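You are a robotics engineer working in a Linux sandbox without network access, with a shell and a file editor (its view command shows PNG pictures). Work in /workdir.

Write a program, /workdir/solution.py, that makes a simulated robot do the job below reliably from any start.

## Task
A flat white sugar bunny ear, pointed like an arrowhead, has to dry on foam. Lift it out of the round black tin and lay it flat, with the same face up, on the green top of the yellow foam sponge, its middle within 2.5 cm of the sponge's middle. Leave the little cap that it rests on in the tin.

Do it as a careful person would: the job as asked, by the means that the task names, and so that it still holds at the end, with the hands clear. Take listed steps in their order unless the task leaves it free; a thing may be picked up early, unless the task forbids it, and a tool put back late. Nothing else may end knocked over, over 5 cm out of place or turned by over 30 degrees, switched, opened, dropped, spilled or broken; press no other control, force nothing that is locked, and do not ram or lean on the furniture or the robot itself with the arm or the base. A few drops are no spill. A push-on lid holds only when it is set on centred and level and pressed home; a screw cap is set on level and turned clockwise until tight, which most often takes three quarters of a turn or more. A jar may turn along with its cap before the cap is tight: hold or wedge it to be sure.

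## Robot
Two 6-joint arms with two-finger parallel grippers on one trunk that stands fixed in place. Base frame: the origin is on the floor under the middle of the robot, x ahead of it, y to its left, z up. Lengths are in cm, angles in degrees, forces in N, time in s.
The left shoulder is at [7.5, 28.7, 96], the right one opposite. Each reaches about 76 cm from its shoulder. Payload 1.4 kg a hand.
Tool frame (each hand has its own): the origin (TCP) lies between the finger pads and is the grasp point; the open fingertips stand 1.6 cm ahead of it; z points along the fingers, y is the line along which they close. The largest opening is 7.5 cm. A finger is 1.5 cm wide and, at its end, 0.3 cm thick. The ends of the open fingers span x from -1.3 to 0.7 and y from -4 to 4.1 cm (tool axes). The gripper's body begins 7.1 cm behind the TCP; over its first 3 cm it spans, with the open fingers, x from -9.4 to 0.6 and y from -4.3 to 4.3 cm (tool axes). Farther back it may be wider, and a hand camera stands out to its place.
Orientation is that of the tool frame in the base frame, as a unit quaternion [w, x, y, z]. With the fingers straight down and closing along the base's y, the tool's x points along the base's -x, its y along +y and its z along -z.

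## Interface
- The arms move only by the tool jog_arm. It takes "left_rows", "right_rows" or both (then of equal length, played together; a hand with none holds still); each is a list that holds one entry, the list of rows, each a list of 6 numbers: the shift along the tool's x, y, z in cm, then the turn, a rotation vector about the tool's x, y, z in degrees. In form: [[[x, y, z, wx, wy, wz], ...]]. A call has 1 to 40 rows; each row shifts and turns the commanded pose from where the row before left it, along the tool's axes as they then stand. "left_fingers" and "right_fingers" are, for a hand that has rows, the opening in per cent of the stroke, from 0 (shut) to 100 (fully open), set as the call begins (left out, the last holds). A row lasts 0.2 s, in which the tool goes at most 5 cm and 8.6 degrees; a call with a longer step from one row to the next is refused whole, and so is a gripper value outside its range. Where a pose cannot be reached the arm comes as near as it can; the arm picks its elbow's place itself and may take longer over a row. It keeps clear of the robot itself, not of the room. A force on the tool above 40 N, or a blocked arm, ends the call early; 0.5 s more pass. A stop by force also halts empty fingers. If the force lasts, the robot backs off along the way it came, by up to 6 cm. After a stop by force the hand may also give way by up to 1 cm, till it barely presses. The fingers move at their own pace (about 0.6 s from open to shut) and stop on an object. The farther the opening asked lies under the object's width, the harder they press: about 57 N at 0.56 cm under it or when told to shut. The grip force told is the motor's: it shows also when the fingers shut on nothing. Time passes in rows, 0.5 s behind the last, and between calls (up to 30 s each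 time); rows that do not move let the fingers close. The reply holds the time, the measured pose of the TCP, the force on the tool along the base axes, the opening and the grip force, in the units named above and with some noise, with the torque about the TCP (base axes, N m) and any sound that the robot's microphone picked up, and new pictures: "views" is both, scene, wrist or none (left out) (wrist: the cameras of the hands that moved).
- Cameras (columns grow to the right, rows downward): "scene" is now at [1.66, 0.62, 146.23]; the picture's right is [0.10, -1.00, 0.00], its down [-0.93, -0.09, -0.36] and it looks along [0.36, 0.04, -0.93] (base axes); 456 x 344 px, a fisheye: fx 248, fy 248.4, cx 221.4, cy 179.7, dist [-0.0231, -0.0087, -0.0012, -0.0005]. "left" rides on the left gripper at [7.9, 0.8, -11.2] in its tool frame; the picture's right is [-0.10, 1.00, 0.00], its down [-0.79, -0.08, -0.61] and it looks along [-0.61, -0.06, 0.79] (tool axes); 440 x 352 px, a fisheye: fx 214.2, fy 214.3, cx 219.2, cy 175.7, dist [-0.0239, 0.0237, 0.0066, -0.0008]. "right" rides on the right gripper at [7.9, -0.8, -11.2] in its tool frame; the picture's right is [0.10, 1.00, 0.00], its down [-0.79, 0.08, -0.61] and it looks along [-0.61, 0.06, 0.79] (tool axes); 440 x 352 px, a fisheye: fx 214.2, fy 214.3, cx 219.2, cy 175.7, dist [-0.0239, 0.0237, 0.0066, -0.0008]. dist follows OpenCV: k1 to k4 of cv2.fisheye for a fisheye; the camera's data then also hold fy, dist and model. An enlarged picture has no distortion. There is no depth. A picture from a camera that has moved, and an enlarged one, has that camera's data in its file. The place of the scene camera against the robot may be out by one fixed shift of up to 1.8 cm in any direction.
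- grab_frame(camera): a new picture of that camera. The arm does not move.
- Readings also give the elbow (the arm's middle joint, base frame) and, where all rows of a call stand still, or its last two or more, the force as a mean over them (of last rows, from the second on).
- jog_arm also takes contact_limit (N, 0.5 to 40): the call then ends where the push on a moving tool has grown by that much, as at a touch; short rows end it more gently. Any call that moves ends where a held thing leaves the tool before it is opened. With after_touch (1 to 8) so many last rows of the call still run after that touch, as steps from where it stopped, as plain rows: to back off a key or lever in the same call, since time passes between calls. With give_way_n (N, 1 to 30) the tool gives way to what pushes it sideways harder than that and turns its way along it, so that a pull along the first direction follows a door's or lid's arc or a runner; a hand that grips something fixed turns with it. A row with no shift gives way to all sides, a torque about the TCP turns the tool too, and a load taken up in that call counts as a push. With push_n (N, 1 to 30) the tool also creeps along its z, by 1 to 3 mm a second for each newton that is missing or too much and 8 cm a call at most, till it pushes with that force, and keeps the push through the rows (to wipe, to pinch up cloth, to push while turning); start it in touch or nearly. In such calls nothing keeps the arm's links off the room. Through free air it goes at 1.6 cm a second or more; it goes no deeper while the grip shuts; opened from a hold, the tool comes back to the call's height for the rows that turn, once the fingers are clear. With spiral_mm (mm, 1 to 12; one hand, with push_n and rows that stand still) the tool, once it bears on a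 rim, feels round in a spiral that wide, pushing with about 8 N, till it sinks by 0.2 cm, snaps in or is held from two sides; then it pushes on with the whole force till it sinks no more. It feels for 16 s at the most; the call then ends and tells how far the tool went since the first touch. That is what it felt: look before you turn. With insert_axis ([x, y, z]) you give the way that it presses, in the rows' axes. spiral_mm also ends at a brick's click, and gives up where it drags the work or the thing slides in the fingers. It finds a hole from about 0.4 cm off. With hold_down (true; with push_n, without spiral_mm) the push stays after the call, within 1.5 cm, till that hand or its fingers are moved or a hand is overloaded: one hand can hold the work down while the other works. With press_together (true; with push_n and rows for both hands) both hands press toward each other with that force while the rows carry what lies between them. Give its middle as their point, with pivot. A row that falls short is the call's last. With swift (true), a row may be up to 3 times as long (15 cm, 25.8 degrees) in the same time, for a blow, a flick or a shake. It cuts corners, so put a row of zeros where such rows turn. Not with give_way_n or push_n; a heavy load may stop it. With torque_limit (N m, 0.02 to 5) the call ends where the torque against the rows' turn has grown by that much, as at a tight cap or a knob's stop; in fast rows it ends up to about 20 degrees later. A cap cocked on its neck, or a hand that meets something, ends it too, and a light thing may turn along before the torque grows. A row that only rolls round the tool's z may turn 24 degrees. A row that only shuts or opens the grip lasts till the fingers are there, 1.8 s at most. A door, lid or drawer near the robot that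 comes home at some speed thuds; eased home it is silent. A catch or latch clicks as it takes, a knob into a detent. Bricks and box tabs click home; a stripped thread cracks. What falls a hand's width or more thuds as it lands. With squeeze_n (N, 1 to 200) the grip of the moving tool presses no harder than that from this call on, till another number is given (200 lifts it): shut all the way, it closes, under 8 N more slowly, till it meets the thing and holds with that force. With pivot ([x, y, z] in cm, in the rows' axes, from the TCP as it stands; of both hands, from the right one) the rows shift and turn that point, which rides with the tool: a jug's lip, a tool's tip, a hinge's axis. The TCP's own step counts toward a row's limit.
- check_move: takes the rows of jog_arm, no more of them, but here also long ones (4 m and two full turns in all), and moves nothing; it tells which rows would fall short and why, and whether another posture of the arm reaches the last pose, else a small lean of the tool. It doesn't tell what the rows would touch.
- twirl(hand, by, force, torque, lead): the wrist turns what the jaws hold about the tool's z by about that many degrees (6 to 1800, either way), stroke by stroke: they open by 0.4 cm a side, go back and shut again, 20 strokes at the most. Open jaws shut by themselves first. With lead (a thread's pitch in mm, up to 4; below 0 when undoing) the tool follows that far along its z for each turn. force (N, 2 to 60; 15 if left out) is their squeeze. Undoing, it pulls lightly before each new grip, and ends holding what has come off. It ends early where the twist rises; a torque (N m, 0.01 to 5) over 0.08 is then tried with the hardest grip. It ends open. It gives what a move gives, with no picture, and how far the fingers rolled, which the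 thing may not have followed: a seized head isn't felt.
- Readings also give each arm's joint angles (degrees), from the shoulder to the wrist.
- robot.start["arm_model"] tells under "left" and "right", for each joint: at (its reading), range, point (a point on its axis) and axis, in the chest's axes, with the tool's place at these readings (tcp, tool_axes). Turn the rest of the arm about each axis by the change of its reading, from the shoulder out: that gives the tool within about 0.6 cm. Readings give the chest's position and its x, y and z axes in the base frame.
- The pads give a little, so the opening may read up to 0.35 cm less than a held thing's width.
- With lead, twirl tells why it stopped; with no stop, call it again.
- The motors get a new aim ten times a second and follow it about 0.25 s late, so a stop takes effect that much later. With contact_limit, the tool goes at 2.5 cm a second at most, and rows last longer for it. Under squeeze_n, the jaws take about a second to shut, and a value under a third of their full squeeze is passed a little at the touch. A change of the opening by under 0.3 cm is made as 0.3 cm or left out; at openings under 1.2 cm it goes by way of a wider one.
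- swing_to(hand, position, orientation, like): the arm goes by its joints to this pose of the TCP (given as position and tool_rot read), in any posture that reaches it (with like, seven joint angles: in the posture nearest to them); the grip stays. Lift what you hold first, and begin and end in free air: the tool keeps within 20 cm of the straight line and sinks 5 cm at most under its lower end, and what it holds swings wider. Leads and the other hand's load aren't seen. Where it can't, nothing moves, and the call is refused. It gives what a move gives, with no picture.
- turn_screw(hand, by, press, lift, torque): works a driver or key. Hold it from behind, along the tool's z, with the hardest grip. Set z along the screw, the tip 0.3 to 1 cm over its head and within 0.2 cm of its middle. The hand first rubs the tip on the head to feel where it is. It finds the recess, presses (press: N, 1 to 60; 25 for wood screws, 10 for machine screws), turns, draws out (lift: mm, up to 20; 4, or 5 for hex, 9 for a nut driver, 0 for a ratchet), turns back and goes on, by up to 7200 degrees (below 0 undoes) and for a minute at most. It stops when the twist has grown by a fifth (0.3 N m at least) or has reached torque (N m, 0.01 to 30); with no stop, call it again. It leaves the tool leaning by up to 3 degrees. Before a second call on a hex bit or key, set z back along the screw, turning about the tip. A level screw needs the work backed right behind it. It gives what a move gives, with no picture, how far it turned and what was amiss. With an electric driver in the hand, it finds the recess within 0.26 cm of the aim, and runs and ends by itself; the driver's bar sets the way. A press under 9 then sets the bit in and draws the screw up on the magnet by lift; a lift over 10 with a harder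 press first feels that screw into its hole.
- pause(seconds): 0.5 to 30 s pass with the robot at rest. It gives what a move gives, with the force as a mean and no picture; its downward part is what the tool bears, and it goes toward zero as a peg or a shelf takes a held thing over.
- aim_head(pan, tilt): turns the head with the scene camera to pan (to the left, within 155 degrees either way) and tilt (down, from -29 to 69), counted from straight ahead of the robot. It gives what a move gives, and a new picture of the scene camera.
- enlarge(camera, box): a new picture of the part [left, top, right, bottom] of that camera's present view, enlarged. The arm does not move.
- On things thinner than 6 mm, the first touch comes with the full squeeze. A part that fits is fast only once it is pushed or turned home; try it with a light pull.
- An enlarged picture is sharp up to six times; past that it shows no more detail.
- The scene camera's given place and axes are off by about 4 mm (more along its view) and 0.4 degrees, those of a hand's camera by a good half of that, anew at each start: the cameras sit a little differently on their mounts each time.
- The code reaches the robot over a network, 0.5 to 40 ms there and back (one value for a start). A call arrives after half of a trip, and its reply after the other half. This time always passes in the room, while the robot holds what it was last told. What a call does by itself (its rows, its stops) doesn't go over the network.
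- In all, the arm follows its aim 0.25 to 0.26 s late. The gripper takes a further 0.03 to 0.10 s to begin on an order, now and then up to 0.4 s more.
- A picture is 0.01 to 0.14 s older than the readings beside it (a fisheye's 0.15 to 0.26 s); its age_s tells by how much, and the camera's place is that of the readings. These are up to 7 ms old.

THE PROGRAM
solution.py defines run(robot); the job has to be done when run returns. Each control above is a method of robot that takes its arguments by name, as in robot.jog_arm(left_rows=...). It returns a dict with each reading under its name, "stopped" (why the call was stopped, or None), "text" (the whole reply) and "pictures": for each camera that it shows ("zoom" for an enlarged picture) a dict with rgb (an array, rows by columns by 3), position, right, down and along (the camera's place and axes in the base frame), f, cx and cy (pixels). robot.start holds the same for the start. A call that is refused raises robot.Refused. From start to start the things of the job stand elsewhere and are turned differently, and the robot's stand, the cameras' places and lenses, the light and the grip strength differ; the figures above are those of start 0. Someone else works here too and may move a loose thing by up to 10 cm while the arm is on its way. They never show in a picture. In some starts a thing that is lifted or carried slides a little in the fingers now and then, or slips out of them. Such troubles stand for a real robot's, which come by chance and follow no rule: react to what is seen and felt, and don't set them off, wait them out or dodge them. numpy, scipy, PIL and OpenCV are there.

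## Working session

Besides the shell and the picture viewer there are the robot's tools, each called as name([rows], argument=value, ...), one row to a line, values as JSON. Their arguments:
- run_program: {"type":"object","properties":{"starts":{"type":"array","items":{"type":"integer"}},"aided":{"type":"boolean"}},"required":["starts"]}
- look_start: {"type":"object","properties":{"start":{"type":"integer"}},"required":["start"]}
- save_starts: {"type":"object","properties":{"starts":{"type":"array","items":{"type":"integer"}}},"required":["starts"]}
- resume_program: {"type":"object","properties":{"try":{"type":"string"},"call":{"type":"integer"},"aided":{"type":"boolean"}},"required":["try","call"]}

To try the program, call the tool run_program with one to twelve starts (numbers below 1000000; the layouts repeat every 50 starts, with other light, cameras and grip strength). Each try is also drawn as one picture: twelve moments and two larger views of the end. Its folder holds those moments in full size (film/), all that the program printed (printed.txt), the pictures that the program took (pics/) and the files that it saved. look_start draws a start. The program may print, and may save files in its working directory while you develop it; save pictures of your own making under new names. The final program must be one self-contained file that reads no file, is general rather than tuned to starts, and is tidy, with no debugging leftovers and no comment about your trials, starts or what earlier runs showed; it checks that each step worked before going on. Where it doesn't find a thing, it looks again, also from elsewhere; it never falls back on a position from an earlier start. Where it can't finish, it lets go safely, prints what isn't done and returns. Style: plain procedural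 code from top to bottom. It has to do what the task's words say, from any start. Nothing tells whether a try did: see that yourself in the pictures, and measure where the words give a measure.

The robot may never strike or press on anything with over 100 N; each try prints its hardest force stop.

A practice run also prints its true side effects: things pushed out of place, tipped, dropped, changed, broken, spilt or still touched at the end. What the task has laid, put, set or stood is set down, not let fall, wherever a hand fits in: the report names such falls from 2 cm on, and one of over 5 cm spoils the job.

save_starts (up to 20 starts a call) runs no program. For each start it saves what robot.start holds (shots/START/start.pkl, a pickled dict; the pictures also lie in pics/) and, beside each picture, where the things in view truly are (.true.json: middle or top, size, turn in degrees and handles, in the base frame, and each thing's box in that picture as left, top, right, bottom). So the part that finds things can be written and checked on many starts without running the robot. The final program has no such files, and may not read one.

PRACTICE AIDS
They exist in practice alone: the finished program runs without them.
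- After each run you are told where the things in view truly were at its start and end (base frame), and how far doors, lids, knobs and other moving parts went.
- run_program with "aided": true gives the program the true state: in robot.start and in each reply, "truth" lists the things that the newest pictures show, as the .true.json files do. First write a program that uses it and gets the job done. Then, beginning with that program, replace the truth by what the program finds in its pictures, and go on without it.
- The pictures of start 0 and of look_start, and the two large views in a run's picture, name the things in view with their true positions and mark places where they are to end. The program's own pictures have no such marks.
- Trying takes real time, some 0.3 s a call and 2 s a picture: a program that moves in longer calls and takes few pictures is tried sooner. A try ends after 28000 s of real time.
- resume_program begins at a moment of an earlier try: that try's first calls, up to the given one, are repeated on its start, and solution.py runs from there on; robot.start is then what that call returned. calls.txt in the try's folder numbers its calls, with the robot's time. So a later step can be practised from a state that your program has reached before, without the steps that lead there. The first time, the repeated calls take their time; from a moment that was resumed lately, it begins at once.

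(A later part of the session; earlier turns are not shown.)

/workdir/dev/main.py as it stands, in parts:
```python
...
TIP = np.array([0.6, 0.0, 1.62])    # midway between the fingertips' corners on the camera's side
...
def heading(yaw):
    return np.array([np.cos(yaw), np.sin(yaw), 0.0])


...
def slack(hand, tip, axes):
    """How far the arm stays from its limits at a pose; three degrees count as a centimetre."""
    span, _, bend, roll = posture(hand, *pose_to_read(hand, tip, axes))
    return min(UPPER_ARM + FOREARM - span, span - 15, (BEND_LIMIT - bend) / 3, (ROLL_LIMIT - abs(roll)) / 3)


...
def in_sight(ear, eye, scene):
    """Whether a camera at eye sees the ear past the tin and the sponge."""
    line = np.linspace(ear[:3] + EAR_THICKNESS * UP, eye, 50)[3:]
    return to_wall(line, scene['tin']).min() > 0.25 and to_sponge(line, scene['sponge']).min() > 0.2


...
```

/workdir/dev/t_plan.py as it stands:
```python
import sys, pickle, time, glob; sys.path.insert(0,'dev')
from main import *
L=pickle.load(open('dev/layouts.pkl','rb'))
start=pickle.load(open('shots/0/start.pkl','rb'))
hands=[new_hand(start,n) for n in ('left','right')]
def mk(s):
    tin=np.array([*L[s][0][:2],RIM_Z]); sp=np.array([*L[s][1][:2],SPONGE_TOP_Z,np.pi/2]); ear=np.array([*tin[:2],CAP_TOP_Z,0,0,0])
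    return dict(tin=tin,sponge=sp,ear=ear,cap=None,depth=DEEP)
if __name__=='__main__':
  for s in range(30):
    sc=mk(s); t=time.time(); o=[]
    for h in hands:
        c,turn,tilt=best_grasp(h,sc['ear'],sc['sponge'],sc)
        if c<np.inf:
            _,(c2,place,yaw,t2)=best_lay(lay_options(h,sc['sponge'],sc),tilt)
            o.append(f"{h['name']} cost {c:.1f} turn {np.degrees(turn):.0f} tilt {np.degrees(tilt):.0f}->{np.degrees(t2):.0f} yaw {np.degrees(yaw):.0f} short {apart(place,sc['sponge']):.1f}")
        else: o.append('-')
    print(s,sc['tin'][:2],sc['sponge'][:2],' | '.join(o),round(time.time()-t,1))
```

```bash
cd /workdir && sed -n 420,740p dev/main.py
```

```text
def see_fingertip(robot, hand, side):
    """Where one open finger shows on the tool's plane through TIP: (y of its back, z of its end)."""
    step = 0.008
    y, z = np.meshgrid(side * (STROKE / 2 + np.arange(-0.8, 1.6, step)), np.arange(3.4, -1.4, -step))
    tip, axes = true_pose(hand)
    pic = close_up(robot, hand, tip + axes @ ([TIP[0], side * STROKE / 2, 1.0] - hand['tip']))
    tip, axes = true_pose(hand)
    grey = sample(pic, tip + (np.stack([0 * y + TIP[0], y, z], -1) - hand['tip']) @ axes.T).mean(-1)
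    dark, light = np.percentile(grey, [3, 70])
    count, labels, stats, _ = cv2.connectedComponentsWithStats((grey < (dark + light) / 2).astype(np.uint8))
    if count < 2 or light < 2 * dark + 20:
        return None
    finger = labels == 1 + np.argmax(stats[1:, cv2.CC_STAT_AREA])
    end = np.argmax(finger.sum(1) >= 5)
    rows = np.arange(end + round(0.3 / step), end + round(1.3 / step))
    if end < 5 or rows[-1] >= len(finger):
        return None
    back = y[0, -1 - np.argmax(finger[rows, ::-1], 1)]
    if np.std(back - np.polyval(np.polyfit(rows, back, 1), rows)) > 0.01:
        return None
    return np.array([back.mean(), z[end, 0]])


def locate_fingertips(robot, hand):
    """Measure the fingertips' place before the hand's camera, against the bright room."""
    for yaw, tilt in ((0, 68), (25, 70), (-20, 65), (15, 80), (-10, 55)):
        if hand['tip_seen']:
            break
        move(robot, hand, np.array([44, 42 * hand['side'], 103]),
             tool_axes(np.radians(yaw) * hand['side'], np.radians(tilt)), step=4.0)
        set_fingers(robot, hand, STROKE)
        ends = [see_fingertip(robot, hand, side) for side in (-1, 1)]
        if ends[0] is not None and ends[1] is not None:
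            seen = np.array([TIP[0], *(ends[0] + ends[1]) / 2])
            tip = hand['eye'] + (seen - hand['eye']) * TIP_SPAN / (ends[1][0] - ends[0][0])
            print('      tips', hand['name'], yaw, tilt, tip)  # DBG
            if np.linalg.norm(tip - TIP) < 1.4:
                hand['tip'], hand['tip_seen'] = tip, True
    return hand['tip_seen']


# ---------------------------------------------------------------- moving a hand

def jog(robot, hand, rows, **options):
    """Play rows and let the hand come to rest; False if the call ended early."""
    name = hand['name']
    reply = robot.jog_arm(**{name + '_rows': [rows + [[0.0] * 6] * 2]}, **options)
    hand['read'], hand['width'] = read_pose(reply, name), reply[name + '_gripper_width']
    if reply['stopped'] or 'out of reach' in reply['text']:
        print('The', name, 'hand stopped early:', reply['stopped'] or 'out of reach')
        print('      ', [l for l in reply['text'].split('\n') if not l.startswith(('left_', 'right_', 'chest', 'head'))], reply[name + '_joint angles'], 'tip', true_pose(hand)[0], 'slack', slack(hand, *true_pose(hand)), slack(hand, *true_pose(dict(hand, read=hand['aim']))))  # DBG
        hand['aim'] = hand['read']
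        return False
    return True


def posture(hand, position, axes):
    """The arm at a read pose: (shoulder to wrist in cm, then the elbow's and the wrist's bend and its roll)."""
    wrist = position + axes @ WRIST - hand['pivot']
    out = heading(np.arctan2(wrist[1], wrist[0]))
    lean = np.arctan2(axes[:, 2] @ out, -axes[2, 2])
    ahead = wrist @ out - hand['shoulder_out'] - WRIST_LINK * np.sin(lean)
    over = wrist[2] + WRIST_LINK * np.cos(lean)
    span = np.hypot(ahead, over)
    elbow = np.arccos(np.clip((span ** 2 - FOREARM ** 2 - UPPER_ARM ** 2) / (2 * UPPER_ARM * FOREARM), -1, 1))
    forearm = np.arctan2(over, ahead) - np.arctan2(UPPER_ARM * np.sin(elbow), FOREARM + UPPER_ARM * np.cos(elbow))
    return span, *np.degrees([elbow, np.pi / 2 + forearm - lean, wrist_roll(hand, wrist + hand['pivot'], axes)])


def aim_at(robot, hand, position, axes, step):
    """Shift the commanded pose along a straight line, by at most step cm a row.

    Rows are shorter where the elbow has to turn fast, or the shoulder would lag and the hand dip."""
    start, now = hand['aim']
    shift, turn = position - start, Rotation.from_matrix(now.T @ axes).as_rotvec()
    parts = np.linspace(0, 1, 31)
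    elbows = [posture(hand, start + shift * part, now @ turn_by(turn * part))[1] for part in parts]
    least = max(np.linalg.norm(shift) / step, np.degrees(np.linalg.norm(turn)) / (2 * step), 0.9)
    clock = np.r_[0, np.cumsum(np.maximum(np.abs(np.diff(elbows)) / (1 + step), least * parts[1]))]
    rows = []
    for share in np.diff(np.interp(np.linspace(0, clock[-1], int(clock[-1]) + 2), clock, parts)):
        rows.append(np.r_[now.T @ shift * share, np.degrees(turn) * share].tolist())
        now = now @ turn_by(turn * share)
    hand['aim'] = position, axes
    return all(jog(robot, hand, rows[i:i + 38]) for i in range(0, len(rows), 38))


def move(robot, hand, tip, axes, step=3.0):
    """Send the fingertips to a pose; they stop up to a centimetre short of it."""
    return aim_at(robot, hand, *pose_to_read(hand, tip, axes), step)


def nudge(robot, hand, tip):
    """Add what the fingertips lack of a place to the command, which makes up for the arm's lag."""
    aim, axes = hand['aim']
    return aim_at(robot, hand, aim + hand['frame'] @ (tip - true_pose(hand)[0]), axes, 0.5)


def set_fingers(robot, hand, width, squeeze=200):
    options = {hand['name'] + '_fingers': 100 * width / STROKE, 'squeeze_n': squeeze}
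    return jog(robot, hand, [[0.0] * 6] * 3, **options)


def rise(robot, hand, step=2.0):
    """Bring the fingertips straight up, clear of the tin's rim."""
    tip, axes = true_pose(hand)
    return tip[2] > CARRY_Z - 1 or move(robot, hand, above(hand, tip, axes, CARRY_Z + 0.8), axes, step)


def ease(robot, hand, toward):
    """Go to a high pose on a bearing from the shoulder where all joints are far from their ends."""
    tip = np.array([*(hand['pivot'] + 46 * heading(toward))[:2], RIM_Z + 14])
    return move(robot, hand, tip, tool_axes(toward, np.radians(55)), 3.5)


def travel(robot, hand, tip, axes, step):
    """Move above the things: straight, or else by way of an easy pose."""
    if move(robot, hand, tip, axes, step):
        return True
    ease(robot, hand, bearing(hand, true_pose(hand)[0]))
    return move(robot, hand, tip, axes, step)


def park(robot, hand):
    """Take the hand up and away to its side, out of the scene camera's view of the table."""
    for _ in range(3):
        rise(robot, hand)
        if true_pose(hand)[0][2] > RIM_Z + 1 and travel(
                robot, hand, np.array([27, 46 * hand['side'], 100]), tool_axes(0, np.radians(15)), 4.0):
            return


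# ---------------------------------------------------------------- choosing poses

def slack(hand, tip, axes):
    """How far the arm stays from its limits at a pose; three degrees count as a centimetre."""
    span, _, bend, roll = posture(hand, *pose_to_read(hand, tip, axes))
    return min(UPPER_ARM + FOREARM - span, span - 15, (BEND_LIMIT - bend) / 3, (ROLL_LIMIT - abs(roll)) / 3)


def to_wall(points, tin):
    beside = np.abs(apart(points, tin) - TIN_RADIUS + TIN_WALL / 2) - TIN_WALL / 2
    return np.hypot(np.maximum(beside, 0), np.maximum(points[:, 2] - RIM_Z, 0))


def to_sponge(points, sponge):
    local = (points - sponge[:3]) @ turn_by(sponge[3] * UP)
    return np.linalg.norm(np.maximum(np.c_[np.abs(local[:, :2]) - SPONGE_SIZE / 2, local[:, 2]], 0), axis=1)


def clearance(tip, axes, scene):
    """How far the hand stays from the tin and the sponge, and its camera from the table."""
    balls, radii = tip + (HAND_BALLS[:, :3] - TIP) @ axes.T, HAND_BALLS[:, 3]
    gaps = to_wall(balls, scene['tin'])
    if tip[2] < SPONGE_TOP_Z - 1.5:
        gaps = np.minimum(gaps, to_sponge(balls, scene['sponge']))
    return min((gaps - radii).min(), balls[0, 2] - radii[0] - TABLE_Z)


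def in_sight(ear, eye, scene):
    """Whether a camera at eye sees the ear past the tin and the sponge."""
    line = np.linspace(ear[:3] + EAR_THICKNESS * UP, eye, 50)[3:]
    return to_wall(line, scene['tin']).min() > 0.25 and to_sponge(line, scene['sponge']).min() > 0.2


def above(hand, tip, axes, z):
    """The place at the level z on the way up from tip, drawn in where the arm's reach is short."""
    top = np.array([*tip[:2], z])
    return top - heading(bearing(hand, tip)) * np.clip(2.5 - slack(hand, top, axes), 0, 0.35 * abs(z - tip[2]))


def tightness(hand, tip, axes, scene):
    """A cost that grows as a pose, or the way up from it, nears the arm's limits or a thing."""
    reach = slack(hand, tip, axes)
    room = clearance(tip, axes, scene) if reach > 0.7 else 0
    if room > 0.25:
        top = above(hand, tip, axes, CARRY_Z)
        reach = min(reach, slack(hand, top, axes))
        room = min(room, *(clearance(tip + (top - tip) * part, axes, scene) for part in (0.3, 0.6)))
    return 5 / reach ** 2 + 2.6 / room ** 2 if reach > 0.7 and room > 0.25 else np.inf


def grip(ear, yaw, tilt, depth):
    """Where the fingertips' corners go to have the ear in the middle of the pads, and the width they meet."""
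    rim = outline(ear, EAR_RIM)
    across = rim @ heading(yaw + np.pi / 2)
    touch = rim[[across.argmin(), across.argmax()]].mean(0)
    sunk, slope = touch[2] - rim[:, 2].min() + EAR_THICKNESS / 2 + depth, max(abs(np.tan(tilt)), 0.01)
    behind = (min(sunk / slope, 1.3) - sunk * slope) / 2 * heading(yaw)
    if tilt < 0:    # leant backward, the far corners are the lowest
        behind = -behind - FINGER_WIDTH * tool_axes(yaw, tilt)[:, 0]
    return touch - sunk * UP - behind, np.ptp(across)


def cap_in_way(tip, yaw, width, cap):
    """How deep the fingertips' path cuts into the bare cap."""
    path = np.array([tip + ahead * heading(yaw) + side * (width / 2 + out) * heading(yaw + np.pi / 2)
                     for ahead in (0, 0.7, 1.4) for side in (-1, 1) for out in (0, 0.9)])
    return 0 if cap is None else max(0, CAP_RADIUS + 0.4 - apart(path, cap).min())


def grasp_styles(raised):
    """Grasps to choose from: (cost, turn of the hand from the ear's yaw, tilt, cant), in degrees.

    The cap is wider than the ear but shorter, so on the cap the ear is taken by its two ends, and there
    is room to cant the hand for more reach.  Off a flat top it is best taken by its long sides."""
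    if raised:
        return [((skew / 7) ** 2 + ((tilt - 20) / 12) ** 2 + (cant / 8) ** 2, ends + skew, tilt, cant)
                for ends in (90, 270) for skew in range(-16, 17, 8)
                for tilt in np.arange(0, 46, 2.5) for cant in range(-10, 11, 5)]
    turns = ([(abs(skew) / 8, sides + skew) for sides in (0, 180) for skew in range(-45, 46, 15)]
             + [(3 + abs(skew) / 8, ends + skew) for ends in (90, 270) for skew in range(-24, 25, 8)])
    return [(cost + ((tilt - 10) / 12) ** 2 + abs(tilt) / 8 * (60 < turn % 180 < 120), turn, tilt, 0)
            for cost, turn in turns for tilt in np.arange(-20, 46, 2.5)]


def grasp_options(hand, ear, scene):
    """The grasps that this hand has reach and room for: (cost, turn, tilt, cant)."""
    options = []
    for cost, *angles in grasp_styles(raised=scene['depth'] == DEEP):
        turn, tilt, cant = np.radians(angles)
        tip, width = grip(ear, ear[3] + turn, tilt, scene['depth'])
        axes = tool_axes(ear[3] + turn, tilt, cant)
        cost += tightness(hand, tip, axes, scene)
        if cost < np.inf:
            eye = tip + axes @ (hand['eye'] - TIP)
            cost += sum(2 * (not in_sight(ear, eye + height * UP, scene)) for height in (0, 1, 2, 4, 7, 12))
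            options.append((cost + 8 * cap_in_way(tip, ear[3] + turn, width, scene['cap']), turn, tilt, cant))
    return options


def lay_options(hand, spot, scene):
    """Ways to bring the ear to a spot, or a little short of it: (cost, place, yaw, tilt)."""
    toward = bearing(hand, spot[:3])
    options = []
    for short in (0, 0.6, 1.2):
        place = spot[:3] - short * heading(toward)
        for swing in range(-60, 61, 15):
            for tilt in np.radians(np.arange(8, 63, 3)):
                yaw = toward + np.radians(swing)
                cost = tightness(hand, place - 0.5 * heading(yaw), tool_axes(yaw, tilt), scene)
                if cost < np.inf:
                    options.append((cost + (swing / 40) ** 2 + 4 * short ** 2, place, yaw, tilt))
        if len(options) > 12:
            break
    return options


def best_lay(lays, grasp_tilt):
    """The cheapest way to lay an ear that was taken at grasp_tilt, and its cost; tipping it costs."""
    costs = [lay[0] + (np.degrees(lay[3] - grasp_tilt) / 14) ** 2
             if abs(lay[3] - grasp_tilt) < np.radians(43) else np.inf for lay in lays]
    return (min(costs), lays[np.argmin(costs)]) if costs else (np.inf, None)


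def best_grasp(hand, ear, spot, scene):
    """The cheapest grasp from which this hand can go on to the spot: (cost, turn, tilt, cant)."""
    grasps, lays = grasp_options(hand, ear, scene), lay_options(hand, spot, scene)
    onward = {tilt: best_lay(lays, tilt)[0] / 2 for tilt in {grasp[2] for grasp in grasps}}
    return min([(cost + onward[tilt], turn, tilt, cant) for cost, turn, tilt, cant in grasps],
               default=(np.inf, 0, 0, 0))


def relay_spot(hands, scene):
    """A bare spot on the table that both hands reach with ease, or None."""
    spots = [spot for spot in scene['bare'] if apart(spot, scene['tin']) > TIN_RADIUS + 6
             and apart(spot, scene['sponge']) > 11]
    return min(spots, default=None, key=lambda spot: max(apart(spot, hand['pivot']) for hand in hands)
               + 0.2 * apart(spot, scene['ear']))


def plan(hands, scene):
    """The hand and the spot for the ear's next move: the sponge, or else a stop on the way to it."""
    for spot in (scene['sponge'], relay_spot(hands, scene)):
        if spot is not None and (spot is scene['sponge'] or apart(spot, scene['ear']) > 3):
            costs = [best_grasp(hand, scene['ear'], spot, scene)[0] for hand in hands]
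            print('   plan', spot, np.array(costs))  # DBG
            if min(costs) < np.inf:
                return hands[np.argmin(costs)], spot
    return None, None


# ---------------------------------------------------------------- the steps of the job

def find_ear(scene, pics, leeway):
    """Look for the ear in pictures and set it on the level of what it lies on."""
    fits = [(*fit_ear(pic, shape, CAP_TOP_Z, leeway), pic) for shape in (PINK_INSET, EAR_RIM) for pic in pics]
    score, ear, pic = max(fits, key=lambda fit: fit[0])
    print('      ear scores', np.array([fit[0] for fit in fits]))  # DBG
    if score < 0.76:
        return
    pixel = project(pic, ear[:3])
    level = CAP_TOP_Z if scene['cap'] is None else TIN_FLOOR_Z
    if to_sponge(on_level(pic, pixel[None], SPONGE_TOP_Z), scene['sponge'])[0] == 0:
        level = SPONGE_TOP_Z
    elif apart(on_level(pic, pixel, level), scene['tin']) > TIN_RADIUS:
        level = TABLE_Z
    scene.update(ear=np.r_[on_level(pic, pixel, level), ear[3], 0, 0], depth=DEEP if level == CAP_TOP_Z else SHALLOW)


def look_over_table(robot, pan, tilt):
    """What the scene camera shows of the table and the things; None without the tin or the sponge."""
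    lens = robot.aim_head(pan=pan, tilt=tilt)['pictures']['scene']
    pics = [enlarge_at(robot, 'scene', lens, [48, y, TABLE_Z], 75) for y in (-27, 0, 27)]
    tin, sponge, view = find_tin(pics), find_sponge(pics), top_view(pics, TABLE_Z)
    if tin is None or sponge is None:
        print('The', 'tin' if tin is None else 'sponge', 'is not seen.')
        return None
    scene = {'tin': tin, 'sponge': sponge, 'cap': find_cap(pics, tin), 'ear': None,
             'grain': grain_marks(view), 'bare': bare_spots(view)}
    find_ear(scene, pics, FAR_OFF)
    print('   scene tin', scene['tin'], 'sponge', scene['sponge'], 'ear', scene['ear'], scene.get('pink_up'))  # DBG
    return scene


def look_by_hand(robot, hand, scene):
    """Look into the places that the tin and the sponge hide from the scene camera."""
    for thing, back in ((scene['tin'], 8), (scene['sponge'], 0), (scene['tin'], -8)):
        toward = bearing(hand, thing[:3])
```

```bash
cd /workdir && sed -n 740,1010p dev/main.py; cat dev/mk.py dev/p_drop.py dev/p_flip.py dev/p_slide.py dev/summ.py dev/t_plan2.py
```

```text
        toward = bearing(hand, thing[:3])
        for roll in (-87, 87):
            axes = tool_axes(toward, np.radians(35)) @ turn_by(np.radians(roll) * UP)
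            eye = np.array([*thing[:2], CARRY_Z + 15]) - back * heading(toward)
            tip = eye + axes @ (hand['tip'] - hand['eye'])
            if scene['ear'] is None and slack(hand, tip, axes) > 1 and move(robot, hand, tip, axes, 4.0):
                pic = locate_hand(robot, hand, scene)
                if pic is not None:
                    find_ear(scene, [pic], LYING)
    park(robot, hand)


def survey(robot, hands):
    """Take the hands away and find the things, with the head and then the hands; None if one is missing."""
    for hand in hands:
        park(robot, hand)
    scene = None
    for pan, tilt in ((0, 55), (14, 64), (-14, 46)):
        seen = look_over_table(robot, pan, tilt)
        scene = scene if seen is None else seen
        if scene is not None and scene['ear'] is not None:
            break
    if scene is None:
        return None
    for hand in hands:
        locate_hand(robot, hand, scene)
        if scene['ear'] is None:
            look_by_hand(robot, hand, scene)
    return None if scene['ear'] is None else scene


def approach(robot, hand, scene, spot):
    """Come down over the ear in stages, looking at each; gives (ear, turn, tilt) or None."""
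    ear = scene['ear']
    _, turn, tilt, cant = best_grasp(hand, ear, spot, scene)
    seen_close = False
    for stage, z in enumerate((CARRY_Z + 2, CARRY_Z + 1, ear[2] + 6, ear[2] + 3)):
        axes = tool_axes(ear[3] + turn, tilt, cant)
        tip, width = grip(ear, ear[3] + turn, tilt, scene['depth'])
        goal = above(hand, tip, axes, z)
        if stage == 0:
            views = [goal + ahead * heading(ear[3] + turn) for ahead in (0, 3, 6, 9, 12)]
            goal = next((view for view in views if slack(hand, view, axes) > 0.5
                         and in_sight(ear - [*heading(ear[3] + turn), 0, 0, 0], view + axes @ (hand['eye'] - TIP), scene)), goal)
        if not (travel if stage < 2 else move)(robot, hand, goal, axes, 3.0):
            return None
        if stage == 0:
            locate_hand(robot, hand, scene)
        elif stage == 1:
            set_fingers(robot, hand, width + 1.3)
        pic = close_up(robot, hand, ear[:3])
        score, seen = fit_ear(pic, PINK_INSET, ear[2], LYING)
        if score < 0.6:
            score, seen = fit_ear(pic, EAR_RIM, ear[2], LYING)
        print('   approach', round(z, 1), seen, round(score, 2))  # DBG
        if score < 0.45 or np.linalg.norm(seen[:3] - ear[:3]) > 2.5:
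            if stage in (0, 3) and not seen_close and in_sight(ear, pic['position'], scene):
                print('The ear is not where it was seen.')
                return None
            continue
        seen_close = stage >= 2
        scene['pink_up'] |= shows_pink(pic, seen)
        if score < 0.62:
            continue
        hand['shift'] = hand['shift'] + ear[:3] - seen[:3]
        turn += np.pi * round((ear[3] - seen[3]) / np.pi)
        ear = np.r_[ear[:3], seen[3:]]
        if stage == 0:
            cost, turn, tilt, cant = best_grasp(hand, ear, spot, scene)
            print('   grasp', hand['name'], round(cost, 2), np.degrees([turn, tilt, cant]), 'slack', slack(hand, grip(ear, ear[3] + turn, tilt, scene['depth'])[0], tool_axes(ear[3] + turn, tilt, cant)).round(1))  # DBG
            if cost == np.inf:
                return None
    return ear, turn, tilt


def track(robot, hand, ear, leeway, within):
    """The ear's pose as the hand's camera now shows its pink inset near the given pose, or None."""
    score, seen = fit_ear(close_up(robot, hand, ear[:3]), PINK_INSET, ear[2], leeway)
    print('      see', seen, round(score, 2), 'w', hand['width'], 'tip-ear', true_pose(hand)[0] - (ear if score < 0.6 else seen)[:3])  # DBG
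    return seen if score > 0.6 and np.linalg.norm(seen[:3] - ear[:3]) < within else None


def pinch(robot, hand, ear, yaw, tilt, depth, leeway):
    """Lower the fingertips on either side of the ear and shut them.

    Gives the ear's mid-level rim about the fingertips, in tool axes, or None."""
    for height in (1.4, 1.1, 1.1, 1.1, 0.5, 0, -0.1, -0.1):
        tip = true_pose(hand)[0]
        goal, width = grip(ear, yaw, tilt, depth)
        if height == 1.1 and apart(goal, tip) < 0.2:
            continue
        if height < 0 and tip[2] < goal[2] + 0.12:
            break
        goal[2] = min(goal[2] + height, tip[2] - 0.35 * (height == 0))
        if height < 1.4:    # a stretched arm overshoots small sideways steps
            goal[:2] = tip[:2] + 0.6 * (goal - tip)[:2]
        if not nudge(robot, hand, goal):
            return None
        seen = track(robot, hand, ear, leeway, 0.7)
        ear = ear if seen is None else seen
    set_fingers(robot, hand, 0, SQUEEZE)
    for _ in range(5):
        if hand['width'] > width + 0.05:    # the fingertips bear too hard on the top to slide over it
            print('      stalled', hand['width'], width, true_pose(hand)[0] - ear[:3])  # DBG
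            nudge(robot, hand, true_pose(hand)[0] + 0.2 * UP)
    track(robot, hand, ear, leeway, 0.7)  # DBG
    if not (1.8 < hand['width'] < 2.4 or -0.55 < hand['width'] - width < 0.35):
        print('The fingers did not close on the ear alone.')
        return None
    tip, axes = true_pose(hand)
    rim = (outline(ear, (*EAR_RIM[:2], EAR_THICKNESS / 2)) - tip) @ axes
    return rim - [0, rim[:, 1].mean(), 0]


def holding(hand):
    return hand['width'] > 1.2


def lift(robot, hand):
    """Raise the held ear clear of the tin's rim; False if it stays behind."""
    tip, axes = true_pose(hand)
    nudge(robot, hand, above(hand, tip, axes, tip[2] + 3.2))
    print('   lifted', hand['width'])  # DBG
    if holding(hand):
        move(robot, hand, above(hand, tip, axes, CARRY_Z), axes, 2.0)
    print('   risen', hand['width'], true_pose(hand)[0])  # DBG
    return holding(hand) and true_pose(hand)[0][2] > RIM_Z + 1.5


def take_over(robot, hand, ear, yaw):
    """Come up to the ear that the other hand holds and pinch it between that hand's fingers."""
    for height in (8, 5, 3):
        tip, width = grip(ear, yaw, TAKER_TILT, DEEP)
        if not move(robot, hand, tip + height * UP, tool_axes(yaw, TAKER_TILT)):
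            return None
        if height == 8:
            set_fingers(robot, hand, width + 1.3)
        ear = track(robot, hand, ear, HELD, 3.0)
        if ear is None:
            print('The pink face does not show on the other side.')
            return None
    return pinch(robot, hand, ear, yaw, TAKER_TILT, DEEP, HELD)


def turn_over(robot, giver, taker, rim, tilt):
    """Hold the ear up on edge and let the other hand take it from its pink side; gives its rim there."""
    side = taker['side']
    swing, quarter = turn_by(np.radians(15) * side * UP), turn_by([side * np.pi / 2, 0, 0])
    ease(robot, taker, np.radians(20) * side)
    ease(robot, giver, np.radians(30) * side)
    taken = None
    if move(robot, giver, np.array([45, 20 * side, RIM_Z + 11]), swing @ quarter @ tool_axes(0, tilt)) and holding(giver):
        taker['frame'] = swing @ quarter.T
        tip, axes = true_pose(giver)
        points = (tip + rim @ axes.T) @ taker['frame']
        middle = points.mean(0)
        ear = np.r_[middle - EAR_THICKNESS / 2 * UP, np.arctan2(*(points[0] - middle)[1::-1]), 0, 0]
        taken = take_over(robot, taker, ear, side * np.pi / 2)
        taker['frame'] = np.eye(3)
    empty, full = (taker, giver) if taken is None else (giver, taker)
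    set_fingers(robot, empty, 5.0)
    tip, axes = true_pose(empty)
    move(robot, empty, tip - axes[:, 2] * max(0, 7 - np.linalg.norm(tip - true_pose(full)[0])), axes, 1.5)
    ease(robot, empty, np.radians(20) * empty['side'])
    park(robot, empty)
    ease(robot, full, np.radians(30) * empty['side'])
    return taken


def follow_sponge(robot, hand, scene, low):
    """Check the sponge's place from above it, or else with the head; True if the hand has to come again."""
    pic = locate_hand(robot, hand, scene)
    sponge = None if pic is None or pic['position'][2] < SPONGE_TOP_Z + 6 else find_sponge([pic])
    moved = np.inf if sponge is None else apart(sponge, scene['sponge'])
    print('      sponge', sponge, 'w', hand['width'])  # DBG
    if (2.5 if low else 1.2) < moved < 12:
        scene['sponge'][:] = sponge
        return True
    if moved >= 12 and not low and not scene.get('looked again'):
        scene['looked again'] = True
        ease(robot, hand, np.radians(20) * hand['side'])
        seen = look_over_table(robot, 0, 55)
        if seen is not None:
            scene['sponge'][:] = seen['sponge']
        return True
    return False


def lay(robot, hand, scene, spot, rim, grasp_tilt):
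    """Carry the ear to the spot and let it go just above it; pressing would shove the light sponge."""
    low = False
    for _ in range(10):
        cost, way = best_lay(lay_options(hand, spot, scene), grasp_tilt)
        if cost == np.inf:
            return False
        _, place, yaw, tilt = way
        print('   lay', round(cost, 2), place, np.degrees([yaw, tilt]))  # DBG
        axes = tool_axes(yaw, tilt)
        about = rim @ axes.T
        goal = place - [*about.mean(0)[:2], min(about[:, 2].min() - EAR_THICKNESS / 2, 0)]
        there = (move if low else travel)(
            robot, hand, above(hand, goal, axes, goal[2] + 2.5 if low else CARRY_Z), axes, 2.5)
        if not holding(hand):
            return False
        if spot is not scene['sponge']:
            locate_hand(robot, hand, scene)
        elif follow_sponge(robot, hand, scene, low):
            there = False
        if there and low:
            break
        low = there
        if not there:
            rise(robot, hand)
    for height in (1.7, 0.9, 0.3, 0.3, 0.3, 0.3):
        nudge(robot, hand, np.r_[goal[:2], min(goal[2] + height, true_pose(hand)[0][2])])
        print('      down', true_pose(hand)[0] - goal, hand['width'])  # DBG
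        if not holding(hand):
            return False
        if true_pose(hand)[0][2] < goal[2] + 0.5:
            set_fingers(robot, hand, hand['width'] + 1.6)
            return True
    return False


def move_ear(robot, hands, scene, face_known):
    """Take the ear one move toward the sponge; tells whether it is 'untouched', 'laid' or 'loose'."""
    scene['pink_up'] = face_known
    hand, spot = plan(hands, scene)
    if hand is None:
        print('Neither hand can get at the ear.')
        return 'untouched'
    other = hands[hand is hands[0]]
    way = approach(robot, hand, scene, spot) if locate_fingertips(robot, hand) else None
    if way is None:
        return 'untouched'
    ear, turn, tilt = way
    if not scene['pink_up']:
        locate_fingertips(robot, other)
    rim = pinch(robot, hand, ear, ear[3] + turn, tilt, scene['depth'], LYING)
    if rim is not None and lift(robot, hand):
        if not scene['pink_up']:
            taken = turn_over(robot, hand, other, rim, tilt)
            if taken is not None:
                hand, rim, tilt, spot, scene['pink_up'] = other, taken, TAKER_TILT, scene['sponge'], True
        for place in (spot, relay_spot(hands, scene), ear[:3]):
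            if place is not None and holding(hand) and lay(robot, hand, scene, place, rim, tilt):
                return 'laid' if scene['pink_up'] else 'loose'
    set_fingers(robot, hand, 4.7)
    return 'loose'


def run(robot):
    hands = [new_hand(robot.start, name) for name in ('left', 'right')]
    state = 'as found'
    for attempts_left in range(8, -1, -1):
        scene = survey(robot, hands)
        if scene is None:
            print('Not done: the ear, the tin or the sponge could not be found.')
            return
        if state == 'laid' and apart(scene['ear'], scene['sponge']) < 1.9:
            print('Done: the ear lies on the sponge, %.1f cm from its middle.' % apart(scene['ear'], scene['sponge']))
            if scene['cap'] is None:
                print('The cap could not be seen in the tin.')
            return
        if attempts_left:
            outcome = move_ear(robot, hands, scene, face_known=state != 'loose')
            state = state if outcome == 'untouched' else outcome
    print('Not done: the ear has not been laid face up on the middle of the sponge.')
"""solution.py = a dev program with its prints sent to log.txt and its close-ups kept for tests."""
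import sys
s=open('dev/main.py').read()+''.join('\n\n'+open(f).read() for f in sys.argv[1:])
s=s.replace('def run(robot):','def job(robot):')
s+='''

def run(robot):
    import builtins, traceback, pickle
    out, shots = [], []
    def log(*a):
        line = ' '.join(str(x) for x in a)
        out.append(line)
        if line[:1].isupper():
            builtins.print(line[:150])
    plain = close_up
    def kept(robot, hand, point, *a, **k):
        pic = plain(robot, hand, point, *a, **k)
        shots.append(dict(pic, rgb=cv2.imencode('.png', pic['rgb'])[1], point=np.array(point), tip=true_pose(hand), width=hand['width'], line=len(out)))
        return pic
    globals().update(print=log, close_up=kept)
    if 'patch' in globals():
        patch(robot)
    try:
        job(robot)
    except Exception:
        log('Crash', traceback.format_exc()[-140:])
        out.append(traceback.format_exc())
    open('log.txt', 'w').write('\\n'.join(out) + '\\n')
    pickle.dump(shots, open('shots.pkl', 'wb'))
'''
open('solution.py','w').write(s)
def patch(robot):
    plain_lay, flags = lay, {'first': True}
    rng = np.random.default_rng(SEED + int(robot.start['pictures']['scene']['rgb'].sum() % 9973))
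    def my_lay(robot, hand, scene, spot, rim, tilt):
        if not flags['first']:
            return plain_lay(robot, hand, scene, spot, rim, tilt)
        flags['first'] = False
        _, (_, place, yaw, t) = best_lay(lay_options(hand, spot, scene), tilt)
        tip, axes = true_pose(hand)
        goal, turn = np.r_[place[:2], CARRY_Z], Rotation.from_matrix(axes.T @ tool_axes(yaw, t)).as_rotvec()
        u = rng.uniform(0.0, 0.9)
        move(robot, hand, tip + (goal - tip) * u, axes @ turn_by(turn * u))
        now = hand['aim'][1]
        step = now.T @ (goal - tip) / np.linalg.norm(goal - tip) * 2
        spin = rng.uniform(-4, 4, 3)
        robot.jog_arm(**{hand['name'] + '_rows': [[[*step, *spin]] * 2], hand['name'] + '_fingers': 60})
        hand['aim'] = hand['aim'][0] + now @ step * 2, now @ turn_by(np.radians(spin) * 2)
        jog(robot, hand, [])
        hand['width'] = 0
        print('Dropped at', round(u, 2), true_pose(hand)[0])
        return False
    globals().update(lay=my_lay)
SEED = 1
def patch(robot):
    plain_move, plain_fit, plain_pink, plain_pinch = move_ear, fit_ear, shows_pink, pinch
    flags = {'first': False, 'blind': False, 'n': 0}
    def my_move(robot, hands, scene, face_known):
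        flags['n'] += 1
        if flags['n'] == 1:
            plain_move(robot, hands, scene, face_known)
            flags['first'] = True
            return 'loose'
        if not flags['first']:
            return plain_move(robot, hands, scene, face_known)
        scene['pink_up'] = False
        r = plain_move(robot, hands, scene, False)
        print('First move', r)
        flags['first'] = r == 'untouched'
        return 'loose'
    def my_fit(pic, shape, level, leeway):
        if flags['first'] and leeway is HELD:
            return (0, None) if flags['blind'] else plain_fit(pic, EAR_RIM, level, leeway)
        return plain_fit(pic, shape, level, leeway)
    def my_pinch(*a):
        flags['blind'] = True
        r = plain_pinch(*a)
        flags['blind'] = False
        return r
    globals().update(move_ear=my_move, fit_ear=my_fit, pinch=my_pinch, shows_pink=lambda p, e: plain_pink(p, e) and not flags['first'])
def patch(robot):
    plain_jog, plain_pinch, state = jog, pinch, {}
    def held(robot, hand):
        tip, axes = true_pose(hand)
        pic = close_up(robot, hand, tip + axes @ state['mid'])
        tip, axes = true_pose(hand)
        T = state['axes'] @ axes.T
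        pic = dict(pic, position=T @ (pic['position'] - tip), right=T @ pic['right'], down=T @ pic['down'], along=T @ pic['along'])
        e = ear_by_inset(pic, (state['axes'] @ state['mid'])[2] - 0.2, HELD)
        print('         HELD', None if e is None else (e[:3], np.degrees(e[3:]).round(0)), 'w', hand['width'], 'z', tip[2].round(1))
    def my_pinch(robot, hand, ear, yaw, tilt, *a):
        state.clear()
        rim = plain_pinch(robot, hand, ear, yaw, tilt, *a)
        if rim is not None:
            state.update(mid=rim.mean(0), axes=tool_axes(0, tilt), hand=hand)
            held(robot, hand)
        return rim
    def my_jog(robot, hand, rows, **o):
        r = plain_jog(robot, hand, rows, **o)
        if o or not holding(hand):
            state.clear()
        if state and state['hand'] is hand:
            held(robot, hand)
        return r
    globals().update(jog=my_jog, pinch=my_pinch)
import sys,glob,re
for d in sorted(glob.glob(f'runs/{sys.argv[1]}_start*')):
    L=open(d+'/log.txt').read().split('\n'); o=[]
    for i,l in enumerate(L):
        t=l.strip()
        if t.startswith('grasp'): o.append('\n     '+re.sub(' +',' ',t[6:]))
        elif t.startswith('see'):
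            m=re.search(r'tip-ear \[(.*)\]',t).group(1).split(); o.append(('?' if 'None' in t else '')+'%.1f'%float(m[2]))
        elif t.startswith('lifted'): o.append('w'+t[7:])
        elif t.startswith('risen'): o.append('r'+t.split()[1])
        elif t.startswith('lay'):
            x='L'+re.sub(' +',' ',t[t.rindex('['):])
            if o[-1]!=x: o.append(x)
        elif t.startswith('down'):
            m=re.search(r'\[(.*)\]',t).group(1).split(); o.append('d%.1f'%float(m[2]))
        elif t.startswith('stalled'): o.append('STALL')
        elif t.startswith('NOT'): o.append('NOLOC')
        elif l[:1].isupper(): o.append('|'+t[:44]+'|')
    print(d[5:],' '.join(o).lstrip())
import sys; sys.path.insert(0,'dev')
from t_plan import *
from multiprocessing import Pool
def one(s):
    sc=mk(s); o=[]
    for h in hands:
        G=grasp_options(h,sc['ear'],sc); lays=lay_options(h,sc['sponge'],sc)
        on={t:best_lay(lays,t) for t in {g[2] for g in G}}
        c,g,turn,tilt,cant=min([(c+0.5*on[t][0],c,tu,t,ca) for c,tu,t,ca in G],default=(np.inf,0,0,0,0))
        if c<np.inf:
            c2,(_,place,yaw,t2)=on[tilt]
            tip,_=grip(sc['ear'],turn,tilt,DEEP)
            o.append(f"{h['name'][0]} g{g:5.1f} l{c2:5.1f} turn {np.degrees(turn):3.0f} tilt {np.degrees(tilt):.0f}->{np.degrees(t2):.0f} cant {np.degrees(cant):.0f} sl {slack(h,tip,tool_axes(turn,tilt,cant)):4.1f}/{slack(h,place,tool_axes(yaw,t2)):4.1f} short {apart(place,sc['sponge']):.1f}")
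        else: o.append('-')
    return f"{s:2d} {sc['tin'][:2]} {sc['sponge'][:2]} "+' | '.join(o)
if __name__=='__main__':
    print('\n'.join(Pool(4).map(one,range(30))))
```

```bash
cd /workdir && python - <<'E'
s=open('dev/main.py').read()
old=s[s.index("            views = [goal + ahead"):s.index("        if not (travel if stage < 2")]
new="""            goal = vantage(hand, goal, axes, ear, ear[3] + turn, scene)
"""
s=s.replace(old,new)
s=s.replace("def approach(robot, hand, scene, spot):",'''def vantage(hand, tip, axes, ear, yaw, scene):
    """The fingertips' place, shifted ahead as far as the hand's camera needs to see all of the ear."""
    near_side = ear[:3] - heading(yaw)
    for ahead in range(0, 13, 3):
        view = tip + ahead * heading(yaw)
        if slack(hand, view, axes) > 0.5 and in_sight(near_side, view + axes @ (hand['eye'] - TIP), scene):
            return view
    return tip


def approach(robot, hand, scene, spot):''')
open('dev/main.py','w').write(s)
E
time python dev/t_plan2.py; python dev/mk.py dev/p_drop.py
```

```text
 0 [ 51. -15.] [48.7 18.1] l g 13.8 l  0.1 turn 278 tilt 38->38 cant 10 sl  1.7/16.1 short 0.0 | r g  0.9 l  2.7 turn  90 tilt 22->41 cant 0 sl  7.2/ 2.0 short 0.0
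 1 [ 46.  -14.2] [47.8 19.2] l g  4.2 l  0.1 turn 270 tilt 25->26 cant 10 sl  1.7/16.2 short 0.0 | r g  0.7 l  2.8 turn  90 tilt 22->41 cant 0 sl 11.9/ 1.8 short 0.0
 2 [38.6 -7. ] [40.8 19.5] l g  0.7 l  0.0 turn 270 tilt 20->20 cant 0 sl  7.2/16.6 short 0.0 | r g  0.7 l  1.5 turn  90 tilt 22->32 cant 0 sl 16.2/ 1.9 short 0.0
 3 [ 51.  -16.9] [51.3  2.6] l g 19.5 l  0.1 turn 278 tilt 40->41 cant 10 sl  1.2/13.3 short 0.0 | r g  0.7 l  1.0 turn  90 tilt 20->29 cant 0 sl  7.3/ 5.1 short 0.0
 4 [ 56.  -16.9] [58.5  0. ] - | r g  1.3 l  2.4 turn  90 tilt 20->32 cant 0 sl  2.5/ 1.9 short 0.0
 5 [ 55.5 -12. ] [50.3 22.9] l g 18.3 l  0.1 turn 278 tilt 42->41 cant 10 sl  1.4/15.4 short 0.0 | r g  1.7 l  5.8 turn  90 tilt 22->53 cant 0 sl  2.2/ 2.0 short 0.0
 6 [ 56. -14.] [57.  14.3] l g 24.5 l  0.1 turn 286 tilt 45->44 cant 10 sl  1.3/14.1 short 0.0 | r g  1.7 l  4.8 turn  90 tilt 22->50 cant 0 sl  2.2/ 2.4 short 0.0
 7 [ 51.  -12.9] [59.5 20.4] l g 11.7 l  0.1 turn 270 tilt 35->35 cant 10 sl  1.8/ 9.3 short 0.0 | r g  0.9 l 17.4 turn  90 tilt 22->59 cant 0 sl  6.8/ 0.7 short 1.2
 8 [51.  -2.5] [53.5 23. ] l g  1.9 l  0.1 turn 270 tilt 22->23 cant 5 sl  2.8/10.1 short 0.0 | r g  1.5 l  8.9 turn  90 tilt 22->56 cant 0 sl  3.2/ 0.9 short 0.0
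 9 [46.4 -7. ] [45.7 27.3] l g  1.7 l  0.0 turn 270 tilt 22->23 cant 0 sl  2.2/18.1 short 0.0 | r g  0.8 l  6.6 turn  90 tilt 22->53 cant 0 sl  9.2/ 1.3 short 0.0
10 [ 51.  -12.1] [47.8 10.8] l g 10.9 l  0.1 turn 278 tilt 30->29 cant 10 sl  1.4/14.8 short 0.0 | r g  1.0 l  1.1 turn  90 tilt 22->29 cant 0 sl  6.6/ 2.6 short 0.0
11 [41.8 -7. ] [50.9 24.8] l g  1.2 l  0.1 turn 270 tilt 22->23 cant 0 sl  5.7/12.8 short 0.0 | r g  0.7 l  8.0 turn  90 tilt 22->56 cant 0 sl 13.4/ 1.2 short 0.0
12 [ 50.4 -12. ] [51.9 22.1] l g  9.1 l  0.1 turn 270 tilt 30->29 cant 10 sl  1.5/14.2 short 0.0 | r g  0.9 l  6.2 turn  90 tilt 22->53 cant 0 sl  7.1/ 1.6 short 0.0
13 [ 51.  -12.5] [53.7  3.6] l g 11.3 l  0.4 turn 270 tilt 35->38 cant 10 sl  2.0/10.4 short 0.0 | r g  1.0 l  2.0 turn  90 tilt 22->29 cant 0 sl  6.7/ 2.4 short 0.0
14 [51.  -7.6] [52.4 20. ] l g  3.3 l  0.1 turn 270 tilt 25->26 cant 10 sl  2.4/12.0 short 0.0 | r g  1.3 l  5.1 turn  90 tilt 22->50 cant -5 sl  7.3/ 1.7 short 0.0
15 [ 51.  -23.6] [55.3  2.7] - | r g  0.7 l  1.4 turn  90 tilt 20->29 cant 0 sl  8.1/ 1.8 short 0.0
16 [ 46.  -15.7] [38.4  2.1] l g  7.2 l  0.1 turn 270 tilt 28->29 cant 10 sl  1.4/17.9 short 0.0 | r g  0.5 l  0.2 turn  90 tilt 18->17 cant 0 sl 11.6/ 9.7 short 0.0
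17 [45.2 -7. ] [50.4 27.9] l g  1.4 l  0.1 turn 270 tilt 20->20 cant 0 sl  2.3/12.2 short 0.0 | r g  0.7 l 13.5 turn  90 tilt 22->59 cant 0 sl 10.3/ 0.6 short 0.6
18 [ 49.1 -12. ] [43.  18.8] l g  6.3 l  0.1 turn 270 tilt 28->26 cant 10 sl  1.8/16.1 short 0.0 | r g  0.8 l  1.7 turn  90 tilt 22->35 cant 0 sl  8.4/ 2.5 short 0.0
19 [ 51.  -14.6] [47.9 21.7] l g 13.4 l  0.1 turn 278 tilt 38->38 cant 10 sl  2.0/14.6 short 0.0 | r g  0.9 l  4.0 turn  90 tilt 22->47 cant 0 sl  7.1/ 2.2 short 0.0
20 [ 56.  -17.3] [54.7 14.7] - | r g  1.5 l  3.8 turn  90 tilt 22->44 cant 0 sl  2.7/ 1.5 short 0.0
21 [ 48.2 -17. ] [48.5  9.7] l g 12.3 l  0.1 turn 270 tilt 38->38 cant 10 sl  1.8/17.7 short 0.0 | r g  0.6 l  1.3 turn  90 tilt 20->29 cant 0 sl 10.1/ 2.8 short 0.0
22 [ 51.  -14.1] [48.9 14.8] l g 12.7 l  0.1 turn 270 tilt 38->38 cant 10 sl  1.7/17.3 short 0.0 | r g  0.9 l  1.9 turn  90 tilt 22->35 cant 0 sl  7.0/ 1.7 short 0.0
23 [51.  -4.1] [58.4 12.4] l g  2.1 l  0.6 turn 270 tilt 25->29 cant 5 sl  2.6/ 5.7 short 0.0 | r g  1.5 l  7.6 turn  90 tilt 22->47 cant -5 sl  5.9/ 0.8 short 0.0
24 [51.  -7.1] [52.4 13.2] l g  3.3 l  0.1 turn 270 tilt 25->26 cant 10 sl  2.7/10.1 short 0.0 | r g  1.3 l  2.9 turn  90 tilt 22->41 cant -5 sl  7.1/ 2.5 short 0.0
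25 [ 40. -12.] [35.5  9. ] l g  1.4 l  0.1 turn 270 tilt 20->20 cant 0 sl  2.6/16.4 short 0.0 | r g  0.5 l  0.2 turn  90 tilt 18->20 cant 0 sl 16.0/ 7.8 short 0.0
26 [56.  -8.8] [60.7  9.9] l g 14.4 l  0.3 turn 278 tilt 38->41 cant 10 sl  1.5/ 8.0 short 0.0 | r g  1.9 l  5.8 turn  90 tilt 22->50 cant -5 sl  3.0/ 1.6 short 0.0
27 [49.4 -7. ] [49.9 10.3] l g  2.2 l  0.3 turn 270 tilt 25->26 cant 5 sl  2.2/11.3 short 0.0 | r g  1.0 l  2.1 turn  90 tilt 22->32 cant 0 sl  6.5/ 2.8 short 0.0
28 [ 51.  -23.5] [57.1  5.5] - | r g  0.8 l  2.1 turn  90 tilt 22->35 cant 0 sl  8.1/ 1.5 short 0.0
29 [ 43. -12.] [40.9 11. ] l g  1.9 l  0.1 turn 270 tilt 22->23 cant 5 sl  3.0/18.1 short 0.0 | r g  0.6 l  0.6 turn  90 tilt 20->26 cant 0 sl 13.7/ 5.7 short 0.0
real	0m13.592s
user	0m25.580s
sys	0m0.161s
```

run_program(starts=[4,27,54,77,10,12,16,21], aided=true)

```text
start 4: the program ran to its end; ended at 194 s after 136 calls; force stops 0; side effects: none; picture: runs/036_start4/film.png
truly, at the start (base frame, cm): sugar bunny ear middle [56.0, -16.9, 77.7], turned 0.0 degrees; sponge middle [58.5, 0.0, 77.6]; cake tin middle [56.0, -16.9, 79.7], turned -90.0 degrees
truly, at the end (base frame, cm): sugar bunny ear middle [58.2, -0.3, 79.4], turned 145.0 degrees; sponge middle [58.4, -0.1, 77.6]
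truly, parts that move: golden syrup bottle flip lid turns from 0 (shut) to 150 (open) degrees: -0 at the start, -0 to -0 on the way, -0 at the end
Dropped at 0.14 [ 54.67 -13.63  87.07]
The ear is not where it was seen.
Done: the ear lies on the sponge, 0.2 cm from its middle.

start 27: the program ran to its end; ended at 293 s after 217 calls; force stops 0; side effects: none; picture: runs/036_start27/film.png
truly, at the start (base frame, cm): sugar bunny ear middle [49.4, -7.0, 77.7], turned 0.0 degrees; sponge middle [49.9, 10.3, 77.6]; cake tin middle [49.4, -7.0, 79.7], turned -90.0 degrees; lid middle [49.4, -7.0, 76.9], turned -90.0 degrees
truly, at the end (base frame, cm): sugar bunny ear middle [49.9, 10.1, 79.4], turned 40.0 degrees; sponge middle [49.6, 9.8, 77.6]
truly, parts that move: golden syrup bottle flip lid turns from 0 (shut) to 150 (open) degrees: -0 at the start, -0 to -0 on the way, -0 at the end
Dropped at 0.57 [49.43  6.92 86.31]
The right hand stopped early: stopped in row 7 (right hand): the held thing left the tool; the commanded pose is now the measured one
The right hand stopped early: stopped in row 7 (right hand): the held thing left the tool; the commanded pose is now the measured one
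The fingers did not close on the ear alone.
Done: the ear lies on the sponge, 0.5 cm from its middle.

start 54: the program ran to its end; ended at 308 s after 233 calls; force stops 0; side effects: ear was dropped, not set down; picture: runs/036_start54/film.png
truly, at the start (base frame, cm): sugar bunny ear middle [56.0, -16.9, 77.7], turned 0.0 degrees; sponge middle [58.5, 0.0, 77.6]; cake tin middle [56.0, -16.9, 79.7], turned -90.0 degrees
truly, at the end (base frame, cm): sugar bunny ear middle [58.3, -0.1, 79.4], turned -26.0 degrees; sponge middle [58.5, 0.0, 77.6]
truly, parts that move: golden syrup bottle flip lid turns from 0 (shut) to 150 (open) degrees: -0 at the start, -0 to -0 on the way, -0 at the end
Dropped at 0.37 [57.47 -7.85 87.18]
The fingers did not close on the ear alone.
The fingers did not close on the ear alone.
The right hand stopped early: stopped in row 9 (right hand): the held thing left the tool; the commanded pose is now the measured one
The right hand stopped early: stopped in row 7 (right hand): the held thing left the tool; the commanded pose is now the measured one
Done: the ear lies on the sponge, 0.1 cm from its middle.

start 77: the program ran to its end; ended at 266 s after 168 calls; force stops 0; side effects: none; picture: runs/036_start77/film.png
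truly, at the start (base frame, cm): sugar bunny ear middle [49.4, -7.0, 77.7], turned 0.0 degrees; sponge middle [49.9, 10.3, 77.6]; cake tin middle [49.4, -7.0, 79.7], turned -90.0 degrees; ramekin middle [65.9, -4.5, 78.3], turned -90.0 degrees
truly, at the end (base frame, cm): sugar bunny ear middle [49.7, 10.1, 79.4], turned 129.0 degrees; sponge middle [49.5, 10.5, 77.6]
truly, parts that move: golden syrup bottle flip lid turns from 0 (shut) to 150 (open) degrees: -0 at the start, -0 to -0 on the way, -0 at the end
Dropped at 0.5 [50.52  5.52 85.52]
The pink face does not show on the other side.
Done: the ear lies on the sponge, 0.4 cm from its middle.

start 10: the program ran to its end; ended at 157 s after 112 calls; force stops 0; side effects: none; picture: runs/036_start10/film.png
truly, at the start (base frame, cm): sugar bunny ear middle [51.0, -12.1, 77.7], turned 0.0 degrees; sponge middle [47.8, 10.8, 77.6]; cake tin middle [51.0, -12.1, 79.7], turned -90.0 degrees
truly, at the end (base frame, cm): sugar bunny ear middle [47.4, 11.0, 79.4], turned -107.0 degrees; sponge middle [47.6, 10.9, 77.6]
truly, parts that move: golden syrup bottle flip lid turns from 0 (shut) to 150 (open) degrees: -0 at the start, -0 to -0 on the way, -0 at the end
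Dropped at 0.15 [49.01 -4.54 86.82]
Done: the ear lies on the sponge, 0.2 cm from its middle.

start 12: the program ran to its end; ended at 171 s after 116 calls; force stops 0; side effects: none; picture: runs/036_start12/film.png
truly, at the start (base frame, cm): sugar bunny ear middle [50.4, -12.0, 77.7], turned 0.0 degrees; sponge middle [51.9, 22.1, 77.6]; cake tin middle [50.4, -12.0, 79.7], turned -90.0 degrees; lid middle [50.4, -12.0, 76.9], turned -90.0 degrees
truly, at the end (base frame, cm): sugar bunny ear middle [51.6, 21.9, 79.4], turned 144.0 degrees; sponge middle [51.7, 22.1, 77.6]
truly, parts that move: golden syrup bottle flip lid turns from 0 (shut) to 150 (open) degrees: -0 at the start, -0 to -0 on the way, -0 at the end
Dropped at 0.74 [50.47 17.16 87.32]
Done: the ear lies on the sponge, 0.1 cm from its middle.

start 16: the program ran to its end; ended at 116 s after 83 calls; force stops 0; side effects: none; picture: runs/036_start16/film.png
truly, at the start (base frame, cm): sugar bunny ear middle [46.0, -15.7, 77.7], turned 0.0 degrees; sponge middle [38.4, 2.1, 77.6]; cake tin middle [46.0, -15.7, 79.7], turned -90.0 degrees; lid middle [46.0, -15.7, 76.9], turned -90.0 degrees
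truly, at the end (base frame, cm): sugar bunny ear middle [38.2, 1.8, 79.4], turned -140.0 degrees; sponge middle [38.3, 1.9, 77.6]; cake tin middle [46.0, -15.7, 79.7], turned -90.0 degrees; lid middle [45.6, -15.8, 76.9], turned -92.0 degrees
truly, parts that move: golden syrup bottle flip lid turns from 0 (shut) to 150 (open) degrees: -0 at the start, -0 to -0 on the way, -0 at the end
Dropped at 0.84 [38.18  3.47 87.06]
Done: the ear lies on the sponge, 0.1 cm from its middle.

start 21: the program ran to its end; ended at 159 s after 112 calls; force stops 0; side effects: none; picture: runs/036_start21/film.png
truly, at the start (base frame, cm): sugar bunny ear middle [48.2, -17.0, 77.7], turned 0.0 degrees; sponge middle [48.5, 9.7, 77.6]; cake tin middle [48.2, -17.0, 79.7], turned -90.0 degrees; lid middle [48.2, -17.0, 76.9], turned -90.0 degrees; ramekin middle [64.7, -14.5, 78.3], turned -90.0 degrees; tub lid middle [68.7, 6.5, 76.4], turned -90.0 degrees
truly, at the end (base frame, cm): sugar bunny ear middle [48.3, 9.7, 79.4], turned 52.0 degrees; sponge middle [48.5, 9.7, 77.6]; cake tin middle [48.2, -17.0, 79.7], turned -90.0 degrees; lid middle [47.8, -17.1, 76.9], turned -91.0 degrees
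truly, parts that move: golden syrup bottle flip lid turns from 0 (shut) to 150 (open) degrees: -0 at the start, -0 to -0 on the way, -0 at the end; turntable platter turns from 0 (shut) to 360 (open) degrees: 0 at the start, 0 to 0 on the way, 0 at the end
Dropped at 0.04 [ 47.8  -12.5   86.85]
Done: the ear lies on the sponge, 0.1 cm from its middle.
```

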